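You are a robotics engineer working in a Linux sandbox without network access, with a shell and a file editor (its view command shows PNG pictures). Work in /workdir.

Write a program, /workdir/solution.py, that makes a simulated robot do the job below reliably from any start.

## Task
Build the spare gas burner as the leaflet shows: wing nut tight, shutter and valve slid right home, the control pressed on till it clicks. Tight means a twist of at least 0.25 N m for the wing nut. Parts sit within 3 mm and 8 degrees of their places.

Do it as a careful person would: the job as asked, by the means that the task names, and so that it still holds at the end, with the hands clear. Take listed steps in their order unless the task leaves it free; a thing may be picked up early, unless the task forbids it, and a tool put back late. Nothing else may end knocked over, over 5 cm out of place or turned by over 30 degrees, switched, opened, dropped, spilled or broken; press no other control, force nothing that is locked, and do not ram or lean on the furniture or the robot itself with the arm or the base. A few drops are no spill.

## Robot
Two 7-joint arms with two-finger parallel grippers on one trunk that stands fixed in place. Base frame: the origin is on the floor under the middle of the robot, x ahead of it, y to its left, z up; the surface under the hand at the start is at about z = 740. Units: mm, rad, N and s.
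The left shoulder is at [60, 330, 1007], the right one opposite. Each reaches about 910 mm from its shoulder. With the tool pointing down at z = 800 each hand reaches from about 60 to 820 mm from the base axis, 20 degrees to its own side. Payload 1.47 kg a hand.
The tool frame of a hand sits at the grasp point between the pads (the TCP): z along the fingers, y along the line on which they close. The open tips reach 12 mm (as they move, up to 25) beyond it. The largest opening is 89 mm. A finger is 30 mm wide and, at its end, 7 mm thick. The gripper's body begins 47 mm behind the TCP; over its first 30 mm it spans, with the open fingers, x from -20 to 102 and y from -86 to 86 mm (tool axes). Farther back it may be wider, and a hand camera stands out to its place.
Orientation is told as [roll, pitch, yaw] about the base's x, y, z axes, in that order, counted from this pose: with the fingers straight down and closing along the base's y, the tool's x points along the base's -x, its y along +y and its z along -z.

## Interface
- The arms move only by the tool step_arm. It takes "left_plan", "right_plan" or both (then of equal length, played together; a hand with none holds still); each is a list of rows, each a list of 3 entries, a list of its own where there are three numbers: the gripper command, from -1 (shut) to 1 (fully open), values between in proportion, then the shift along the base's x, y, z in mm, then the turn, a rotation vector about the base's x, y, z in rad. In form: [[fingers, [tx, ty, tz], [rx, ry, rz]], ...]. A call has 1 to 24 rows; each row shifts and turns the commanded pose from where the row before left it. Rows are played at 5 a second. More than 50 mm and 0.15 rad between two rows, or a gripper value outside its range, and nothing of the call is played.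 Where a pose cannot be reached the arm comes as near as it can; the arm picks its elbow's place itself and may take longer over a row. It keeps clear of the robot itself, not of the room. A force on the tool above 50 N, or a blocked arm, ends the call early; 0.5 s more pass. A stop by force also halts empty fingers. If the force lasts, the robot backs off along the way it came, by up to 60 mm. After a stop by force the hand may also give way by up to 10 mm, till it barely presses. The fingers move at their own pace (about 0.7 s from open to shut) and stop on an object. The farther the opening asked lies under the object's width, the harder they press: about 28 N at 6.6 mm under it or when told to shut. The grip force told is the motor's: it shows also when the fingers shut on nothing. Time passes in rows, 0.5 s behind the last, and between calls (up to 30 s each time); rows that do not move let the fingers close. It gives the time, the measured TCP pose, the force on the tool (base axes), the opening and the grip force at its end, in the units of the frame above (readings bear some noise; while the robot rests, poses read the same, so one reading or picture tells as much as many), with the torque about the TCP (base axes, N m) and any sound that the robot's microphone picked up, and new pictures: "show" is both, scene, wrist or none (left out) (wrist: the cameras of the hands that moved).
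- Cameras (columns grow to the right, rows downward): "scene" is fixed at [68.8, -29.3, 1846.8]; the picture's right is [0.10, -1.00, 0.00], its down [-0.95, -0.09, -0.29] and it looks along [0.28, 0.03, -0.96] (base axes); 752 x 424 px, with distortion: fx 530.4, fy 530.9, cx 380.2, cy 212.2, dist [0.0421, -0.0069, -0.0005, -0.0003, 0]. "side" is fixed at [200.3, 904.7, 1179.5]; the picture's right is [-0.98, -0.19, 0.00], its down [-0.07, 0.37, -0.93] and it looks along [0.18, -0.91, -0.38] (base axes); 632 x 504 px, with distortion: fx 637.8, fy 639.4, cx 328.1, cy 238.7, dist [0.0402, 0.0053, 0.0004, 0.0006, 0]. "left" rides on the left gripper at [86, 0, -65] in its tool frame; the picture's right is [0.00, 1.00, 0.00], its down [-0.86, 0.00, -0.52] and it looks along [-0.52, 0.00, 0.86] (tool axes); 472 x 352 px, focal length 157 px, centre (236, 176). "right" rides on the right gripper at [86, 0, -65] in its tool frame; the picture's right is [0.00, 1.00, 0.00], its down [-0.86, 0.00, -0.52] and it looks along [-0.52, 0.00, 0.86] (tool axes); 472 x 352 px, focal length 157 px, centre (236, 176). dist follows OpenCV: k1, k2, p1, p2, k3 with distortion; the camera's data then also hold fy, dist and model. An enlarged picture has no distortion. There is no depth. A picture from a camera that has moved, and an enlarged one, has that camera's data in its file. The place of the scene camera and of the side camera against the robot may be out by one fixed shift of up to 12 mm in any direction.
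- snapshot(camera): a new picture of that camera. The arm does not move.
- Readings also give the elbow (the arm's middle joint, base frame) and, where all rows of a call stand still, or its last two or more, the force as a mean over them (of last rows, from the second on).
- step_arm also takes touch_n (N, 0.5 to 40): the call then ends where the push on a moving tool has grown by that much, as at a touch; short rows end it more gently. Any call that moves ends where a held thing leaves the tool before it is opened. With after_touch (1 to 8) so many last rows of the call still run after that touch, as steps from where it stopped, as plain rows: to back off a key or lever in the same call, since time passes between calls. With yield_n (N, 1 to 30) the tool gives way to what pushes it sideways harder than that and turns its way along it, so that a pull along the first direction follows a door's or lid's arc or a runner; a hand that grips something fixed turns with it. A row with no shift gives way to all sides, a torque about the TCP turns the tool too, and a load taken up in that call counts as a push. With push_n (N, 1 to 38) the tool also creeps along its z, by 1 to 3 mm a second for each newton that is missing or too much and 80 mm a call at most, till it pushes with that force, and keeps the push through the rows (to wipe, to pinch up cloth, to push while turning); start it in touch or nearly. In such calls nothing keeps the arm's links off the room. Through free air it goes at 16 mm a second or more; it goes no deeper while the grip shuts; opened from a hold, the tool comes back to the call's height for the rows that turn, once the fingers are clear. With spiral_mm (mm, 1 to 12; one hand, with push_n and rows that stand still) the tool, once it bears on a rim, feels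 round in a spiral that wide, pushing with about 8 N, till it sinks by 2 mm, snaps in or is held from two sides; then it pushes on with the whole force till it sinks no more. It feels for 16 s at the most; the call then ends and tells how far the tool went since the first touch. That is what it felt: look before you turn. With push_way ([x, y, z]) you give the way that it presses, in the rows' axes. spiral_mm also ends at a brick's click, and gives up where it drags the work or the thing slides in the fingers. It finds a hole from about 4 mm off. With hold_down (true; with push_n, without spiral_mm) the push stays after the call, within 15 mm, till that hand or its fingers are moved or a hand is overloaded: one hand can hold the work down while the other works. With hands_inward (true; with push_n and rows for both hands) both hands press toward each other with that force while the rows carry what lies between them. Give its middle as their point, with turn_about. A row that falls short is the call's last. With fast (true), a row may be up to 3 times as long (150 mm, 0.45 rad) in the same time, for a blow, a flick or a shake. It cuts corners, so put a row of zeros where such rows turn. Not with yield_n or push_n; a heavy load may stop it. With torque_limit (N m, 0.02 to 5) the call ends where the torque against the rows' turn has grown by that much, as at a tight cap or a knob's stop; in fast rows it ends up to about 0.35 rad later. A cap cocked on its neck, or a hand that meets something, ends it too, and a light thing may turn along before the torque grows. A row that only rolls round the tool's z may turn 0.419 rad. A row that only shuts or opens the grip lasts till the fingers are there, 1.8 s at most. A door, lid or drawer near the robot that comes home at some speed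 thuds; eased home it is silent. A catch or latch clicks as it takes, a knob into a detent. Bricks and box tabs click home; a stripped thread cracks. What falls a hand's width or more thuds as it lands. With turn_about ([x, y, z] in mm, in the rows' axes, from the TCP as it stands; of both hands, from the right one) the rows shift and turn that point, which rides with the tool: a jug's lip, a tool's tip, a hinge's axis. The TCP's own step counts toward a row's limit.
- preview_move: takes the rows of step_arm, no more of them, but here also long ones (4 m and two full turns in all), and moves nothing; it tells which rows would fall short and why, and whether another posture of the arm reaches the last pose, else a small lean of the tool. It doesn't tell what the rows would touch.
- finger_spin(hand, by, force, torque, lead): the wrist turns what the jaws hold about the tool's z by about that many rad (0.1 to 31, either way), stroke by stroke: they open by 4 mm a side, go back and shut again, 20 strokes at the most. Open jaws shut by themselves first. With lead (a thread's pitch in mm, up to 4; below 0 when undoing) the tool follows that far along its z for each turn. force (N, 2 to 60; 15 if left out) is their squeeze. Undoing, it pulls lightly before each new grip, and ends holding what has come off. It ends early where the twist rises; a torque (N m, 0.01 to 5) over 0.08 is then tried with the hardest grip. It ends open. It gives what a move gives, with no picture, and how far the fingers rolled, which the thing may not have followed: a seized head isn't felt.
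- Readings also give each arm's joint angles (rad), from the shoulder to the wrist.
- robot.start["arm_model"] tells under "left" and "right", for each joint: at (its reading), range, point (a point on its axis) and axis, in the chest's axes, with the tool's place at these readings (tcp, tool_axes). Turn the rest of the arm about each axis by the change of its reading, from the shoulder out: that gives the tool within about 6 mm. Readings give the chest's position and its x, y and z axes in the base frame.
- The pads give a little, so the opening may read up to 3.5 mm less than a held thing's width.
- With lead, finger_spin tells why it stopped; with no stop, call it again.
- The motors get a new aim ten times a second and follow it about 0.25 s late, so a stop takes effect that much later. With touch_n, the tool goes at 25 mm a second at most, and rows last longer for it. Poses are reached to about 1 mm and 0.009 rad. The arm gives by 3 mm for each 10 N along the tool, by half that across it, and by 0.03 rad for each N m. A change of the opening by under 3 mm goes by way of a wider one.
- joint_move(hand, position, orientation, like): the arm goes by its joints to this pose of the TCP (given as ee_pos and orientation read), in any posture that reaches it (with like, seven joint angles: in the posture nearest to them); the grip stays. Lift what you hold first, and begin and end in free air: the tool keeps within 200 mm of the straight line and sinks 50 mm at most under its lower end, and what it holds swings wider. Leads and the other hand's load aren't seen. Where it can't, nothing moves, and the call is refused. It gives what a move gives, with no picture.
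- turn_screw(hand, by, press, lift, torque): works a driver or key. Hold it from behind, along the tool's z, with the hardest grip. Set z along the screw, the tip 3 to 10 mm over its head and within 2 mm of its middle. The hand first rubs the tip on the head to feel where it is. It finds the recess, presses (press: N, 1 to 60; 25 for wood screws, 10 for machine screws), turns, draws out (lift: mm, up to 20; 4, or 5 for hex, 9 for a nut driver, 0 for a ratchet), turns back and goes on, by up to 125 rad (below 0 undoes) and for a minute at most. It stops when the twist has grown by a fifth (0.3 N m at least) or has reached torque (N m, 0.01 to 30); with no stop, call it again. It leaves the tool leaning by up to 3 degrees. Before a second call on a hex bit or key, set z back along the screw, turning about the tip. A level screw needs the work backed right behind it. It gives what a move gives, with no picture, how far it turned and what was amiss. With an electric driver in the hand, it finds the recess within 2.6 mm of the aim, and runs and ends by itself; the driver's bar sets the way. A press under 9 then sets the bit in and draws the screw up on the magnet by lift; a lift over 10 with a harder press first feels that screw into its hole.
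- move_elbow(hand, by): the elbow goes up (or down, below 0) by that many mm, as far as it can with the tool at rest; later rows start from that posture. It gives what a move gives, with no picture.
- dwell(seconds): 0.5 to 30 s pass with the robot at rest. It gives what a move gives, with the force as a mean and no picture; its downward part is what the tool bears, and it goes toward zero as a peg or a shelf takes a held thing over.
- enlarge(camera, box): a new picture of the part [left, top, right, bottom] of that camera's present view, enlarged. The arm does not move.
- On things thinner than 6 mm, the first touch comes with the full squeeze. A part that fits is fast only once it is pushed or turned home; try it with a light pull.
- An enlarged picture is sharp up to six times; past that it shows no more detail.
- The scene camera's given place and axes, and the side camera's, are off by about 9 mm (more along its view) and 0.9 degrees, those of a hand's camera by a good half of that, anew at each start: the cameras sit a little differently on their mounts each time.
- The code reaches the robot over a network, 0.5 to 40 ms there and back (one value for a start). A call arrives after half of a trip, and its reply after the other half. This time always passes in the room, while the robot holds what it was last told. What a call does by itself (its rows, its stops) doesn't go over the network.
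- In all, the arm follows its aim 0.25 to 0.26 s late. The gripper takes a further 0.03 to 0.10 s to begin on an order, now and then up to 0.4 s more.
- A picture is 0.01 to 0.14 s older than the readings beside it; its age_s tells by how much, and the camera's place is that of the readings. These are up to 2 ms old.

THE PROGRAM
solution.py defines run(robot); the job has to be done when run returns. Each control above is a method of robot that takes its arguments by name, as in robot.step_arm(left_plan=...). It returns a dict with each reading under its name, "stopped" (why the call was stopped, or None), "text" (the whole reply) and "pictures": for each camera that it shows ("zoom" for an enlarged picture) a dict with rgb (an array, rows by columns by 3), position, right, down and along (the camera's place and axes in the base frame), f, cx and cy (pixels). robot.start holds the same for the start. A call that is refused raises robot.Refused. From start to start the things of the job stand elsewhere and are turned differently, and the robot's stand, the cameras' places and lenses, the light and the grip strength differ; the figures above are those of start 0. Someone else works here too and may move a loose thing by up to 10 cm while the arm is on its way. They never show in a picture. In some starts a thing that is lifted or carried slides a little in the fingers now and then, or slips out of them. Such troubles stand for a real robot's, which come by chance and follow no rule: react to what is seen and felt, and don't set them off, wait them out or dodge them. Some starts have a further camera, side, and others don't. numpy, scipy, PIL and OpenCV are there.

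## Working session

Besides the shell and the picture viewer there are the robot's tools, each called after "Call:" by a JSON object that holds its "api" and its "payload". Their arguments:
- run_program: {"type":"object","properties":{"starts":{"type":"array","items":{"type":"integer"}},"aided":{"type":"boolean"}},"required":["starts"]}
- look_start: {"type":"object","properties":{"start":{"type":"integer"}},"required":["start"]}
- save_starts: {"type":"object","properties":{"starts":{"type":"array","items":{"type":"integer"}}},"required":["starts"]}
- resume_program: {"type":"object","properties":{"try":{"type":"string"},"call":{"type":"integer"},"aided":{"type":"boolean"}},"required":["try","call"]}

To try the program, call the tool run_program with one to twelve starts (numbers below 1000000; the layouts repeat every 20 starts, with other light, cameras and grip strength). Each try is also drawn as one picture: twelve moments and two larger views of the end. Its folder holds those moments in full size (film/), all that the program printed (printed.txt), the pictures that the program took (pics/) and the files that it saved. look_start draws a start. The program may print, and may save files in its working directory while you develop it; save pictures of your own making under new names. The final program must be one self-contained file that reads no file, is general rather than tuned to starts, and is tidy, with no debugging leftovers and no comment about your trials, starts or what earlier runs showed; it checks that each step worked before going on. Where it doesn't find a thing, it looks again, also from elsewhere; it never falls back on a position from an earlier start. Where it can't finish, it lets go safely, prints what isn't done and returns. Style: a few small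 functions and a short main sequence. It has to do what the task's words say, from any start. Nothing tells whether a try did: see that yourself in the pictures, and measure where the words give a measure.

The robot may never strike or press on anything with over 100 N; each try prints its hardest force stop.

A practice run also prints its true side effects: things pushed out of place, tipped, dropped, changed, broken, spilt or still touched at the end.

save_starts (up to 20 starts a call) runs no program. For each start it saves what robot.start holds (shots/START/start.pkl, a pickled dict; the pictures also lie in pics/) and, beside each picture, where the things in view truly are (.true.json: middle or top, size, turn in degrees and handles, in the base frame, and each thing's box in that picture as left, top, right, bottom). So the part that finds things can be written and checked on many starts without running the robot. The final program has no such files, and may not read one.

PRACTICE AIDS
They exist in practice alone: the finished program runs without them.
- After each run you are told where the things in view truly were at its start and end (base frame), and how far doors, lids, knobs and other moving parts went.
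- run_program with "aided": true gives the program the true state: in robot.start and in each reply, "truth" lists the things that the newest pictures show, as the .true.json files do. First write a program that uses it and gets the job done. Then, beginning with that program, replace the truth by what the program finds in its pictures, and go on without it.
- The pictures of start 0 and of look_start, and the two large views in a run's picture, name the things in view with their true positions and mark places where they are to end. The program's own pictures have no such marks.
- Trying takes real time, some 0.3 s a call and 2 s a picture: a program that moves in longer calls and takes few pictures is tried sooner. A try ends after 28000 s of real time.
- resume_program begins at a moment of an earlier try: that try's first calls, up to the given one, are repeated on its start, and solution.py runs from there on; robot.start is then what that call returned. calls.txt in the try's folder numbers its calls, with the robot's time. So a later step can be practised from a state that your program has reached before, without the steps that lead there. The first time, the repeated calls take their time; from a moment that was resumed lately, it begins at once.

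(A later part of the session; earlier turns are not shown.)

```bash
cd /workdir && ls && cat dev_run.py && cat rs2.py && cat f.sh b.sh && tail -n 30 o3.txt; pgrep -af python
```

```text
__pycache__
b.sh
base0.py
dev_log.py
dev_run.py
dev_run_main.py
dev_truth.py
dump.py
e1.py
ed.py
f.sh
fg.py
he.py
he0.pkl
he1.pkl
he2.pkl
mont.py
n.sh
o1.txt
o2.txt
o3.txt
off.py
pics
pm.py
pm2.py
pm3.py
refine.py
rf.py
rs.py
rs2.py
runs
shots
solution.py
src
src_v1
src_v2
src_v3
src_v4
st.py
start0
sv.py
t_a.py
t_b.py
t_c.py
t_d.py
t_e.py
t_f.py
t_g.py
t_h.py
t_i.py
t_j.py
t_k.py
t_l.py
t_m.py
t_n.py
t_o.py
t_s.py
t_search.py
tri.py
v.py
def tr_note(robot,tag,cam):
    note(tag,[(t['centre'],t['yaw'],t['tilt']) for t in robot.snapshot(camera=cam).get('truth',[]) if t['name'].endswith(CUR[0].rstrip(' 1234')) and t['centre'][2] not in(793,827)])
RESUMES=None
def run(robot):
    global LAST
    robot=Spy(robot);S={};rng=np.random.default_rng(int(np.asarray(robot.start['pictures']['scene']['rgb']).sum()) if not RESUME else 0)
    todrop=set(DROPS);mv=Arm.move
    def move(arm,*goals,**o):
        if CUR[0] in todrop and arm.holding and len(goals)>3:
            todrop.discard(CUR[0]);k=int(rng.uniform(*SPAN)*len(goals))+1
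            steps=[step_between(a,b) for leg in itertools.pairwise([arm.pose,*goals[:k+2]]) for a,b in itertools.pairwise(arm.path(*leg))]
            if len(steps)>6: arm.play(steps[:-6]);steps=steps[-6:]
            g=min(2*(arm.opening+12)/OPEN-1,1)
            arm.readings.update(robot.step_arm(**{arm.name+'_plan':[[g if i>=len(steps)-3 else -1,s[:3].tolist(),s[3:].tolist()] for i,s in enumerate(steps)]}))
            arm.play([STILL]*4,arm.opening);arm.asked=0;arm.readings[arm.name+'_width']=1.0
            tr_note(robot,'TESTDROP '+CUR[0]+' '+_f(arm.pose[:3,3]),arm.name);raise Setback('test drop')
        return mv(arm,*goals,**o)
    Arm.move=move
    try:
        work=Fitter(robot);first=0;sc=work.scene
        if RESUME:
            first,sc.poses,sc.riders,mounts=pickle.loads(RESUME)
            for a,m in zip(work.arms,mounts): a.mount,a.bracket=m;a.asked=a.opening
        elif RESUMES:
            first,sc.poses,sc.riders,sc.hints,mounts,spot=pickle.loads(RESUMES[min(RESUMES,key=lambda t:abs(t-robot.start['time']))]);LAST=first+1
            for a,m in zip(work.arms,mounts): a.mount,a.bracket=m;a.asked=a.opening
            work.find(STEPS[first].name,spot)
        else: work.get_ready()
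        for i,step in list(enumerate(STEPS))[first:LAST]:
            S[i]=(CALLS[0],pickle.dumps((i,sc.poses,sc.riders,[(a.mount,a.bracket) for a in work.arms])))
            CUR[0]=step.name
            try: work.mount(step)
            except Defeat as e:
                print('FAILED',e);note('FAILED',e)
                if i in (0,1,2,3,7) or not DROPS: break
        work.finish()
    except Exception: print(traceback.format_exc()[-300:]);note(traceback.format_exc())
    dump();pickle.dump(S,open('states.pkl','wb'));pickle.dump(STOCK,open('stock.pkl','wb'))
STOCK=[];_ts=Scene.take_stock
def _take(self,views,area=WORK_AREA,wanted=None):
    STOCK.append(pickle.dumps((self.poses,self.riders,self.hints,[v.no for v in views],None if area is WORK_AREA else area,wanted)));_ts(self,views,area,wanted)
Scene.take_stock=_take
_print=print
def print(*a):
    if 'tightened' in str(a) or 'click' in str(a) or 'test drop' in str(a): note(*a)
    else: _print(*a)
# rs2.py run:stepindex:call ...  resume just after a forced drop
import sys,pickle,os
from off import STEPS
os.system('sh b.sh');R={}
for a in sys.argv[1:]:
    run,step,call=a.split(':');step=int(step);name=STEPS[step].name
    mounts=pickle.loads(pickle.load(open(f'runs/{run}/states.pkl','rb'))[step][1])[3]
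    poses,riders,hints,ids,area,w=[s for s in map(pickle.loads,pickle.load(open(f'runs/{run}/stock.pkl','rb'))) if s[-1]==name and name in s[2]][0]
    l=[l.split() for l in open(f'runs/{run}/calls.txt') if l.split()[0]==call][0];print(run,l)
    R[float(l[1])]=pickle.dumps((step,poses,riders,hints,mounts,__import__('numpy').r_[area.mean(1),760]))
open('solution.py','a').write(f'RESUMES={R!r}\n')
cd /workdir; cat src/*.py | grep -v '^ *note(' > ${1:-solution.py}; python -m pyflakes ${1:-solution.py} 2>/dev/null; python -m py_compile ${1:-solution.py}; grep -n "note" ${1:-solution.py}; wc ${1:-solution.py}
# b.sh [last [run first]]
cd /workdir; cat src/*.py dev_log.py dev_run.py > solution.py
python - "$@" <<'P'
import sys,pickle
a=sys.argv[1:];r=None
if len(a)>1: c,r=pickle.load(open(f'runs/{a[1]}/states.pkl','rb'))[int(a[2])];print('resume at call',c)
import os;open('solution.py','a').write(f'DROPS={os.environ.get("DROPS","[]")};SPAN={os.environ.get("SPAN","(0,.3)")};LAST={a[0] if a else 99}\nRESUME={r!r}\n')
P
python -c "import solution"
022 149 66 wing nut 0.84 0.53 [ 412. -103.  749.] [0.3 1.  0. ] | 0.65 0.31 [299.  17. 790.] [-0.2  0.6 -0.8]
022 149 146 shutter 0.69 0.64 [380. -88. 758.] [-0.8  0.6  0. ] | 0.66 0.41 [385. -90. 751.] [-0.8 -0.1  0.6]
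022 149 158 valve 0.81 0.56 [394. -59. 752.] [-0. -1. -0.] | 0.69 0.37 [398. -58. 750.] [ 0.5  0.2 -0.9]
022 149 187 control 0.85 0.82 [ 475. -144.  748.] [-0.3  0.  -1. ] | 0.65 0.10 [424. -39. 762.] [-0.1  0.9  0.3]
022 149 224 pot support 1 0.85 0.74 [403. 240. 748.] [0.8 0.  0.5] | 0.74 0.40 [451. 131. 762.] [ 0.1 -0.9 -0.4]
022 149 293 pot support 2 0.79 0.81 [441. 210. 748.] [0.8 0.  0.5] | 0.78 0.50 [420. 192. 790.] [-0.8 -0.1  0.5]
022 149 298 pot support 3 0.84 0.81 [513. 381. 747.] [-0.  1. -0.] | 0.81 0.28 [291. 432. 799.] [-0.1  1.   0.1]
022 152 44 wing nut 0.81 0.47 [ 422. -192.  749.] [-0.  0.  1.] | 0.77 0.44 [ 422. -192.  748.] [-0.4 -0.   0.9]
022 152 75 shutter 0.47 0.61 [ 510. -181.  753.] [-1.  -0.1  0.2] | 0.59 0.49 [ 652. -154.  733.] [-0.5  0.5 -0.7]
022 152 106 valve 0.82 0.52 [ 314. -297.  752.] [0. 1. 0.] | 0.68 0.36 [ 310. -296.  748.] [ 0.6  0.2 -0.8]
022 152 130 control 0.97 0.82 [ 306. -362.  751.] [-0. -0.  1.] | 0.91 0.81 [ 306. -362.  751.] [0. 0. 1.]
022 152 193 pot support 1 0.61 0.54 [381.  51. 736.] [0.8 0.1 0.6] | 0.70 0.52 [380.  62. 792.] [-0.8 -0.1  0.6]
022 152 230 pot support 2 0.70 0.76 [559.  62. 827.] [0. 0. 1.] | 0.69 0.34 [605.  51. 856.] [-0.5  0.  -0.9]
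022 152 235 pot support 3 0.57 0.79 [363. 195. 752.] [ 0.9 -0.   0.5] | 0.73 0.41 [335. 198. 796.] [-0.9  0.1  0.5]
022 152 388 pot support 4 0.70 0.76 [449. -68. 827.] [0. 0. 1.] | 0.74 0.00 [424. -45. 795.] [-1.   0.1  0.1]
022 156 46 wing nut 0.85 0.56 [391. -46. 750.] [-0. -0.  1.] | 0.72 0.57 [391. -46. 750.] [-0. -0.  1.]
022 156 88 shutter 0.69 0.63 [376. -49. 756.] [-0.7  0.8 -0. ] | 0.70 0.37 [375. -51. 757.] [0.1 0.7 0.7]
022 156 101 valve 0.81 0.62 [426.  -2. 771.] [-0. -0.  1.] | 0.80 0.32 [430. -15. 761.] [ 1.   0.1 -0.1]
022 156 114 control 0.86 0.87 [512. -92. 749.] [-0.1 -0.  -1. ] | 0.87 0.86 [512. -92. 749.] [-0.1 -0.1 -1. ]
022 156 146 pot support 1 0.87 0.76 [431. 336. 747.] [ 0. -1.  0.] | 0.82 0.00 [461. 203. 778.] [-0.2  1.  -0.1]
022 156 209 pot support 2 0.70 0.78 [572. 223. 828.] [ 0. -0.  1.] | 0.80 0.39 [506. 245. 808.] [-0.9  0.  -0.5]
022 156 214 pot support 3 0.60 0.42 [426. 325. 743.] [-0.   1.   0.1] | 0.68 0.77 [372. 379. 755.] [-0.  -1.  -0.2]
022 156 248 pot support 4 0.70 0.72 [456. 100. 828.] [ 0. -0.  1.] | 0.82 0.50 [455. 203. 773.] [-0.1  1.  -0.1]
022 157 45 wing nut 0.79 0.42 [ 562. -182.  750.] [-0.2  1.  -0.1] | 0.76 0.20 [ 722. -123.  786.] [-0.6  0.7 -0.4]
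022 157 125 shutter 0.50 0.00 [463.  15. 760.] [-0.9 -0.3  0.2] | 0.63 0.45 [466. -16. 755.] [-0.9  0.4  0.2]
022 157 179 valve 0.81 0.48 [ 433. -263.  752.] [ 0. -1.  0.] | 0.67 0.39 [ 427. -282.  752.] [ 0.6  0.3 -0.7]
022 157 203 control 0.94 0.83 [ 437. -309.  751.] [-0. -0.  1.] | 0.88 0.83 [ 437. -309.  751.] [-0. -0.  1.]
022 157 313 pot support 1 0.86 0.81 [481. 228. 747.] [ 0. -1.  0.] | 0.76 0.47 [533. 149. 791.] [-0.3 -0.1 -1. ]
022 157 350 pot support 2 0.70 0.73 [589. 131. 827.] [0. 0. 1.] | 0.71 0.30 [536. 149. 782.] [-0.8  0.1 -0.5]
022 157 355 pot support 3 0.87 0.83 [461. 224. 747.] [-0. -1. -0.] | 0.71 0.83 [461. 224. 747.] [-0. -1. -0.]
```

```bash
cd /workdir && sed -i 's/if not RESUME else 0)/if not (RESUME or RESUMES) else 0)/' dev_run.py && cat src/a_geom.py src/b_parts.py
```

```text
"""Builds the gas burner of the leaflet.

Every part is described by a small 3-D model whose edges are fitted to the pictures of the hand cameras:
on the bench, in the fingers and at its place. Poses are 4 x 4 matrices, lengths are mm, angles rad.
"""
import contextlib
import functools
import itertools
from collections import namedtuple

import cv2
import numpy as np
from scipy.ndimage import maximum_filter1d, uniform_filter1d
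from scipy.optimize import least_squares
from scipy.spatial.distance import cdist
from scipy.spatial.transform import Rotation

PI = np.pi
BENCH = 740.0
STILL = np.zeros(6)


# ---------------------------------------------------------------- poses

def shift(x=0.0, y=0.0, z=0.0):
    pose = np.eye(4)
    pose[:3, 3] = x, y, z
    return pose


def turn(x=0.0, y=0.0, z=0.0):
    pose = np.eye(4)
    pose[:3, :3] = cv2.Rodrigues(np.array([x, y, z], float))[0]
    return pose


def inverse(pose):
    return np.linalg.inv(pose)


def carry(pose, points):
    return np.asarray(points, float) @ pose[:3, :3].T + pose[:3, 3]


def nudged(pose, step):
    """The pose shifted by step[:3] and turned about its own origin by step[3:], both in base axes."""
    moved = turn(*step[3:6]) @ pose
    moved[:3, 3] = pose[:3, 3] + step[:3]
    return moved


def step_between(start, goal):
    rotation = Rotation.from_matrix(goal[:3, :3] @ start[:3, :3].T)
    return np.r_[goal[:3, 3] - start[:3, 3], rotation.as_rotvec()]


def heading(pose):
    return np.arctan2(pose[1, 0], pose[0, 0])


def spun_like(pose, other):
    """The pose turned about its own z to be most like the other."""
    return pose @ turn(z=heading(inverse(pose) @ other))


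def apart(one, other):
    """How far two poses differ, a turn of 0.02 rad counting as 1 mm."""
    return length(step_between(one, other) * (1, 1, 1, 50, 50, 50))


def length(vectors):
    return np.linalg.norm(vectors, axis=-1)


def unit(vectors):
    return vectors / (length(vectors)[..., None] + 1e-12)


# ---------------------------------------------------------------- shapes

def lathe(profile, sides=40, pose=np.eye(4)):
    """A solid turned about z from (radius, height) pairs, as a stack of rings."""
    angle = (np.arange(sides) + 0.5) * 2 * PI / sides
    grow = np.sqrt(2) if sides == 4 else 1 + (PI / sides) ** 2 / 3
    return carry(pose, [np.c_[grow * r * np.cos(angle), grow * r * np.sin(angle), np.full(sides, z)]
                        for r, z in profile])


def slab(outline, y0, y1):
    """A solid drawn along y from a convex, anticlockwise outline of (x, z) pairs."""
    outline = np.array(outline, float)
    middle = np.broadcast_to(outline.mean(0), outline.shape)
    return np.array([np.insert(ring, 1, y, axis=1)
                     for ring, y in ((middle, y1), (outline, y1), (outline, y0), (middle, y0))])


def block(x0, x1, y0, y1, z0, z1):
    return slab([(x0, z0), (x1, z0), (x1, z1), (x0, z1)], y0, y1)


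class Shape:
    """Triangles of some solids, and points along their edges with the two faces that meet there."""

    def __init__(self, solids, spacing=2.0):
        triangles, edges = [], []
        for a in solids:
            b, d = np.roll(a, -1, 1), np.roll(a, -1, 0)
            c = np.roll(b, -1, 0)
            normal = unit(np.cross(c - a, d - b))
            triangles += [np.stack(t, 2).reshape(-1, 3, 3) for t in ((a, b, c), (a, c, d))]
            edges += [np.stack((a, end, normal, np.roll(normal, 1, axis)), 2).reshape(-1, 4, 3)
                      for end, axis in ((b, 0), (d, 1))]
        triangles, self.edges = np.concatenate(triangles), np.concatenate(edges)
        normals = np.cross(triangles[:, 1] - triangles[:, 0], triangles[:, 2] - triangles[:, 0])
        real = length(normals) > 1e-6
        self.triangles, self.normals = triangles[real], unit(normals[real])
        self.levels = np.sum(self.normals * self.triangles[:, 0], 1)
        self.corners = np.unique(self.triangles.reshape(-1, 3), axis=0)
        self.middle = (self.corners.min(0) + self.corners.max(0)) / 2
        self.radius = length(self.corners - self.middle).max()
        bend = np.sum(self.edges[:, 2] * self.edges[:, 3], 1)
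        sizes = length(self.edges[:, 1] - self.edges[:, 0]) * (bend < 0.9999)
        ends = np.cumsum(sizes)
        marks = np.arange(spacing / 2, ends[-1], spacing)
        self.edge_of = np.searchsorted(ends, marks)
        self.share = 1 - (ends[self.edge_of] - marks) / sizes[self.edge_of]
        start, end, self.left, self.right = self.edges[self.edge_of].transpose(1, 0, 2)
        self.points, self.tangents = start + (end - start) * self.share[:, None], unit(end - start)
        self.sharp = bend[self.edge_of] < 0.85

    def cast(self, eye, points):
        """For rays from the eye to the points: the first triangle met (or -1), and how far before the point."""
        facing = np.flatnonzero(self.normals @ eye - self.levels > 1e-3)
        if not len(facing) or not len(points):
            return np.full(len(points), -1), np.full(len(points), -np.inf)
        to_weights = np.linalg.inv(self.triangles[facing] - eye).astype(np.float32)
        rays = (points - eye).astype(np.float32)
        a, b, c = (rays @ np.ascontiguousarray(to_weights[:, :, k].T) for k in range(3))
        nearness = (a + b + c) * (np.minimum(np.minimum(a, b), c) > -1e-5)
        first, most = nearness.argmax(1), nearness.max(1)
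        return np.where(most > 0, facing[first], -1), length(rays) * (1 - 1 / np.maximum(most, 1e-6))

    def visible_edges(self, eye):
        """The edge points that show from the eye, and which of them stand against the background."""
        left, right = (np.sum(n * (eye - self.points), 1) > 0 for n in (self.left, self.right))
        chosen = np.flatnonzero((left != right) | (self.sharp & left))
        chosen = chosen[self.cast(eye, self.points[chosen])[1] < 0.7]
        points = self.points[chosen]
        aside = 0.5 * unit(np.cross(self.tangents[chosen], points - eye))
        one, other = self.cast(eye, points + aside)[0], self.cast(eye, points - aside)[0]
        outline = (one < 0) | (other < 0)
        flush = ((np.sum(self.normals[one] * self.normals[other], 1) > 0.95)
                 & (np.abs(self.levels[one] - self.levels[other]) < 0.6))
        shown = outline | ~flush
        return chosen[shown], outline[shown]


# ---------------------------------------------------------------- the parts

OPEN = 89.0
DECK = 42.0
UPRIGHT, DOWN, ALONG_X = np.eye(4), turn(y=PI), turn(y=PI / 2)
SOCKETS = [turn(z=PI / 4 + k * PI / 2) @ shift(112) for k in range(4)]
HOLDER_SLOTS = [shift(0, y, 8) for y in (66, 22, -22, -66)]


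def stand_solids():
    solids = [block(-89.7, 195.2, -21.8, 21.8, 36, 40), block(-21.9, 21.9, -89.7, 89.7, 36, 40),
              lathe([(0, 40), (3.9, 40), (3.9, 113.4), (3, 116.3), (0, 116.3)], 16),
              block(131.5, 135, -12, 12, 40, 47.6)]
    for k, socket in enumerate(SOCKETS):
        solids += [carry(turn(z=k * PI / 2), block(72.8, 89.7, -80, 80, 22.8, 40)),
                   lathe([(0, 3), (10.2, 3), (10.2, 69.4), (7.2, 69.4), (7.2, 40), (0, 40)], 4, socket),
                   lathe([(0, 0), (13.8, 0), (13.8, 3), (0, 3)], 14, socket)]
    for side in (1, -1):
        solids += [block(135.2, 195.2, 14.8 * side - 2.5, 14.8 * side + 2.5, 40, 47),
                   block(91.4, 105.2, 10.8 * side - 2.1, 10.8 * side + 2.1, 40, 49.8)]
    return solids


def shield_solids():
    angle = np.radians(np.r_[np.linspace(13.2, 346.8, 46), 346.81, 360, 373.19])
    low, top = np.r_[np.zeros(46), np.full(3, 45.6)], np.full(49, 60.2)
    return [np.array([np.c_[r * np.cos(angle), r * np.sin(angle), z]
                      for r, z in ((72.5, low), (75.5, low), (75.5, top), (72.5, top))])]


def holder_solids():
    return [block(-54.5, 15.5, -85, 85, 0, 7)] + [
        lathe([(7, 7), (12.3, 7), (12.3, 40), (7, 40)], 4, shift(0, slot[1, 3])) for slot in HOLDER_SLOTS]


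WING = slab([(6.8, 3), (14, 3.3), (19.3, 11.4), (17.5, 18.4), (12.2, 18.6), (6.8, 10.3)], -1.9, 1.9)
SOLIDS = {
    "stand": stand_solids(),
    "drip pan": [lathe([(5, 0), (58.5, 0), (62.4, 13.9), (59.2, 13.9), (56.7, 2.8), (5, 2.8)], 48)],
    "casting": [lathe([(4.9, 0), (15.5, 0), (15.5, 13.5), (38, 13.5), (38, 39), (31.9, 39), (31.9, 17), (4.9, 17)]),
                lathe([(0, 36), (10.4, 36), (10.4, 104.4), (14.9, 109.4), (14.9, 113.6), (11.8, 113.6),
                       (11.8, 135.1), (0, 135.1)], 24, shift(z=26.7) @ ALONG_X),
                block(92.7, 104.3, -7.2, 7.2, 0, 17)],
    "flame ring": [lathe([(27.4, 0), (31, 0), (31, 5.8), (40, 5.8), (40, 17.1), (27.4, 17.1)])],
    "cap": [lathe([(4.9, 0), (41.3, 0), (41.3, 3), (14, 4), (14, 13.4), (4.9, 13.4)])],
    "wing nut": [lathe([(4.6, 0), (8.2, 0), (8.2, 10.4), (4.6, 10.4)], 24), WING, carry(turn(z=PI), WING)],
    "wind shield": shield_solids(),
    "shutter": [lathe([(13.8, -9.9), (16.3, -9.9), (16.3, 9.9), (13.8, 9.9)], 32)],
    "shutter rest": [block(-20, 20, -20, 20, 0, 4), block(-20, 20, 11.5, 20, 4, 9.2), block(-20, 20, -20, -11.5, 4, 9.2)],
    "valve": [block(-15, 15, -11.8, 11.8, 0, 40),
              lathe([(0, 40), (7.8, 40), (7.8, 46.9), (3.45, 46.9), (3.45, 58.1), (2.4, 59), (0, 59)], 20),
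              lathe([(0, -31.3), (2.9, -31.3), (5, -29.5), (5, -15), (0, -15)], 16, shift(z=28.2) @ ALONG_X),
              lathe([(0, 15), (6.8, 15), (6.8, 29.7), (0, 29.7)], 16, shift(z=28.2) @ ALONG_X)],
    "control": [lathe([(0, 0), (15.6, 0), (15.6, 12.4), (15.2, 12.4), (15.2, 15.6), (13, 18.1), (0, 18.1)], 32)],
    "pot support": [block(-6, 6, -6, 6, 0, 73), slab([(-57.6, 83.2), (-6, 73), (6, 73), (6, 92.5), (-57.6, 92.5)], -6, 6)],
    "holder": holder_solids(),
    "leaflet": [carry(turn(y=0.6), block(0, 4, y, y + 70, z, z + 80)) for y in range(-210, 210, 70) for z in range(2, 320, 80)],
}
SHUTTER_ON_REST = shift(z=21.4) @ ALONG_X


def tip_reach(opening):
    """How far the finger tips reach beyond the TCP: they swing on links of 55 mm."""
    return np.sqrt(55 ** 2 - (opening / 2 - 9) ** 2) - 30


def hand_boxes(opening):
    """Pads, knuckles, links, body, camera and wrist as (x0, x1, y0, y1, z0, z1) in the tool frame."""
    tip, half = tip_reach(opening), opening / 2
    finger = [(-15, 15, half, half + 7, tip - 37, tip), (-15, 15, half + 2, half + 18, tip - 50, tip - 31),
              (-18, 18, min(half + 2, 20), max(half + 32, 58), -47, tip - 50)]
    return finger + [(x0, x1, -y1, -y0, z0, z1) for x0, x1, y0, y1, z0, z1 in finger] + [
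        (-40, 40, -70, 70, -150, -47), (40, 104, -25, 25, -150, -47), (-60, 60, -60, 60, -310, -150)]


@functools.cache
def hand_corners(opening):
    return np.array([corner for box in hand_boxes(opening) for corner in itertools.product(box[:2], box[2:4], box[4:])])


# A grasp: the tool's pose on the part, the width held, the opening on the way in, and how makeshift it is:
# 0 is the proper grasp, 1 will do, 2 only serves to turn the part over on the bench.
Grasp = namedtuple("Grasp", "tool width opening cost")
Part = namedtuple("Part", "solids shape colours spins grasps attitudes perches")


def grasps(point, width, yaws=(0, PI), pitches=(0,), lean=0.0, around=(0,), depth=0.0, aside=0.0, cost=0.0):
    """Grasps with the finger tips at that point of a part, or so much beyond and beside it."""
    return [Grasp(turn(z=place) @ shift(*point) @ turn(y=lean) @ turn(z=yaw) @ turn(y=pitch) @ DOWN
                  @ shift(aside, 0, depth - tip_reach(width)), width, min(width + 14, OPEN), cost)
            for place in around for yaw in yaws for pitch in pitches]


def turnovers(width, height, slant):
    """Slanted grasps by which a round part is stood on its edge or laid flat, either way up."""
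    return (grasps((0, 0, 13), width, [0], [slant], depth=3.4, aside=-1, cost=2)
            + grasps((0, 0, height - 13), width, [0], [slant - PI / 2], depth=3.4, aside=2.4, cost=2))


def part(name, colours, spins=(UPRIGHT,), holds=(), lies=(UPRIGHT,)):
    """spins are the turns that leave it looking the same; lies are the ways it can lie, the usual one first.

    Its attitudes are these ways on the bench; its perches are how it may fall on the stand or against it.
    """
    shape = Shape(SOLIDS[name], np.sqrt(Shape(SOLIDS[name]).radius) / 4.5)
    attitudes, leaning = ([shift(z=BENCH - carry(way, shape.corners)[:, 2].min()) @ way for way in ways]
                          for ways in (lies, [turn(y=0.75), turn(y=PI - 0.75)]))
    perches = [shift(z=DECK) @ way for way in attitudes + leaning] + leaning
    return name, Part(SOLIDS[name], shape, colours, spins, holds, attitudes, perches)


ROUND = [turn(z=k * PI / 12) for k in range(24)]
TWO_WAYS = ROUND[::12]
ACROSS, SLANT = (PI / 2, -PI / 2), -0.66
SIDES = [turn(x=angle) for angle in ACROSS]
ANY_WAY_UP = [UPRIGHT, ALONG_X, DOWN]
PARTS = dict([
    part("stand", ["dark"]),
    part("leaflet", ["paper"]),
    part("holder", ["wood", "dark"]),
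    part("shutter rest", ["wood", "steel"], TWO_WAYS),
    part("drip pan", ["steel"], ROUND, grasps((57.8, 0, 4.3), 3.6, ACROSS, lean=0.235)),
    part("casting", ["dark"], lies=[UPRIGHT, turn(x=PI), *(turn(y=0.2) @ turn(x=roll) for roll in (1.1, -1.1, 1.78, -1.78))],
         holds=grasps((57, 0, 17), 20.8) + [grasp for roll in (0.87, -0.87, 2.72, -2.72) for grasp in grasps(
             (0, -57, 26.7), 20.8, ACROSS, lean=roll, around=[PI / 2], depth=4, cost=2)]),
    part("flame ring", ["brass"], ROUND, grasps((0, 0, 5.5), 79.6, [0]) + turnovers(79.6, 17, -0.62), ANY_WAY_UP),
    part("cap", ["dark"], ROUND, grasps((0, 0, 5.5), 27.2, [0])
         + grasps((0, 0, 5), 27.2, [0], [SLANT], aside=-14, cost=2)
         + grasps((0, 0, 1.5), 82.6, [0], [-2.17], depth=5, aside=7, cost=2), [UPRIGHT, turn(y=1.38), DOWN]),
    part("wing nut", ["steel", "dark"], TWO_WAYS, grasps((0, 0, 3), 16.5, [0])
         + grasps((0, 0, 11.4), 38, [PI / 2], [SLANT], depth=1.6, aside=4, cost=2)
         + grasps((0, 0, 11.4), 38, [PI / 2], (2, -2), depth=2.5, cost=2), [UPRIGHT, SIDES[0], turn(x=2.23)]),
    part("wind shield", ["red"], lies=[UPRIGHT, turn(y=-PI / 2), DOWN], holds=[
        grasp for side in (1, -1) for grasp in grasps(
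            (74, 0, 44), 3.6, [-side * PI / 2], around=side * np.radians([90, 120, 150, 180]))]
         + grasps((74, 0, 42), 3.6, ACROSS, [PI / 4], around=np.arange(1, 8) * PI / 4, cost=2)
         + grasps((74, 0, 18), 3.6, ACROSS, [-0.75 * PI], around=np.arange(1, 8) * PI / 4, cost=2)),
    part("shutter", ["steel"], ROUND + [DOWN @ spin for spin in ROUND], grasps((0, 0, 6), 32.6, [0], ACROSS, depth=8)
         + grasps((0, 0, 5), 32.6, [0], [SLANT + PI / 2], depth=5, aside=2, cost=1), [ALONG_X, UPRIGHT]),
    part("valve", ["brass"], lies=[UPRIGHT, *SIDES, turn(y=0.97), turn(y=-1.0)], holds=grasps((0, 0, 12), 23.8)
         + grasps((0, 0, 28), 23.8, cost=1) + grasps((0, 0, 22), 23.8, pitches=(0.5, -0.5), depth=8, cost=2)
         + grasps((-0.8, 0, 28.2), 61, ACROSS, [SLANT], depth=6, aside=7, cost=2)
         + grasps((-0.8, 0, 28.2), 61, ACROSS, ACROSS, depth=8, cost=2)),
    part("control", ["red", "dark"], ROUND, grasps((0, 0, 3), 31.3, [0]) + turnovers(31, 18, SLANT), ANY_WAY_UP),
    part("pot support", ["dark"], lies=[*SIDES, turn(y=-1.016)],
         holds=grasps((-25.8, 0, 88), 63.7, ACROSS, (0, 0.3, -0.3, 0.6, -0.6), depth=10)
         + grasps((-8, 0, 84), 12, [PI], (0, 0.3, -0.3, 0.55), depth=12, cost=1)
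         + grasps((-25.8, 0, 87.8), 63.7, ACROSS, [-PI / 4], depth=3.4, aside=11.6, cost=1)
         + grasps((0, 0, 54), 12, ACROSS, ACROSS, depth=4)),
])


def kind(name):
    return PARTS[name.rstrip(" 1234")]


def is_round(name):
    return len(kind(name).spins) >= len(ROUND)
```

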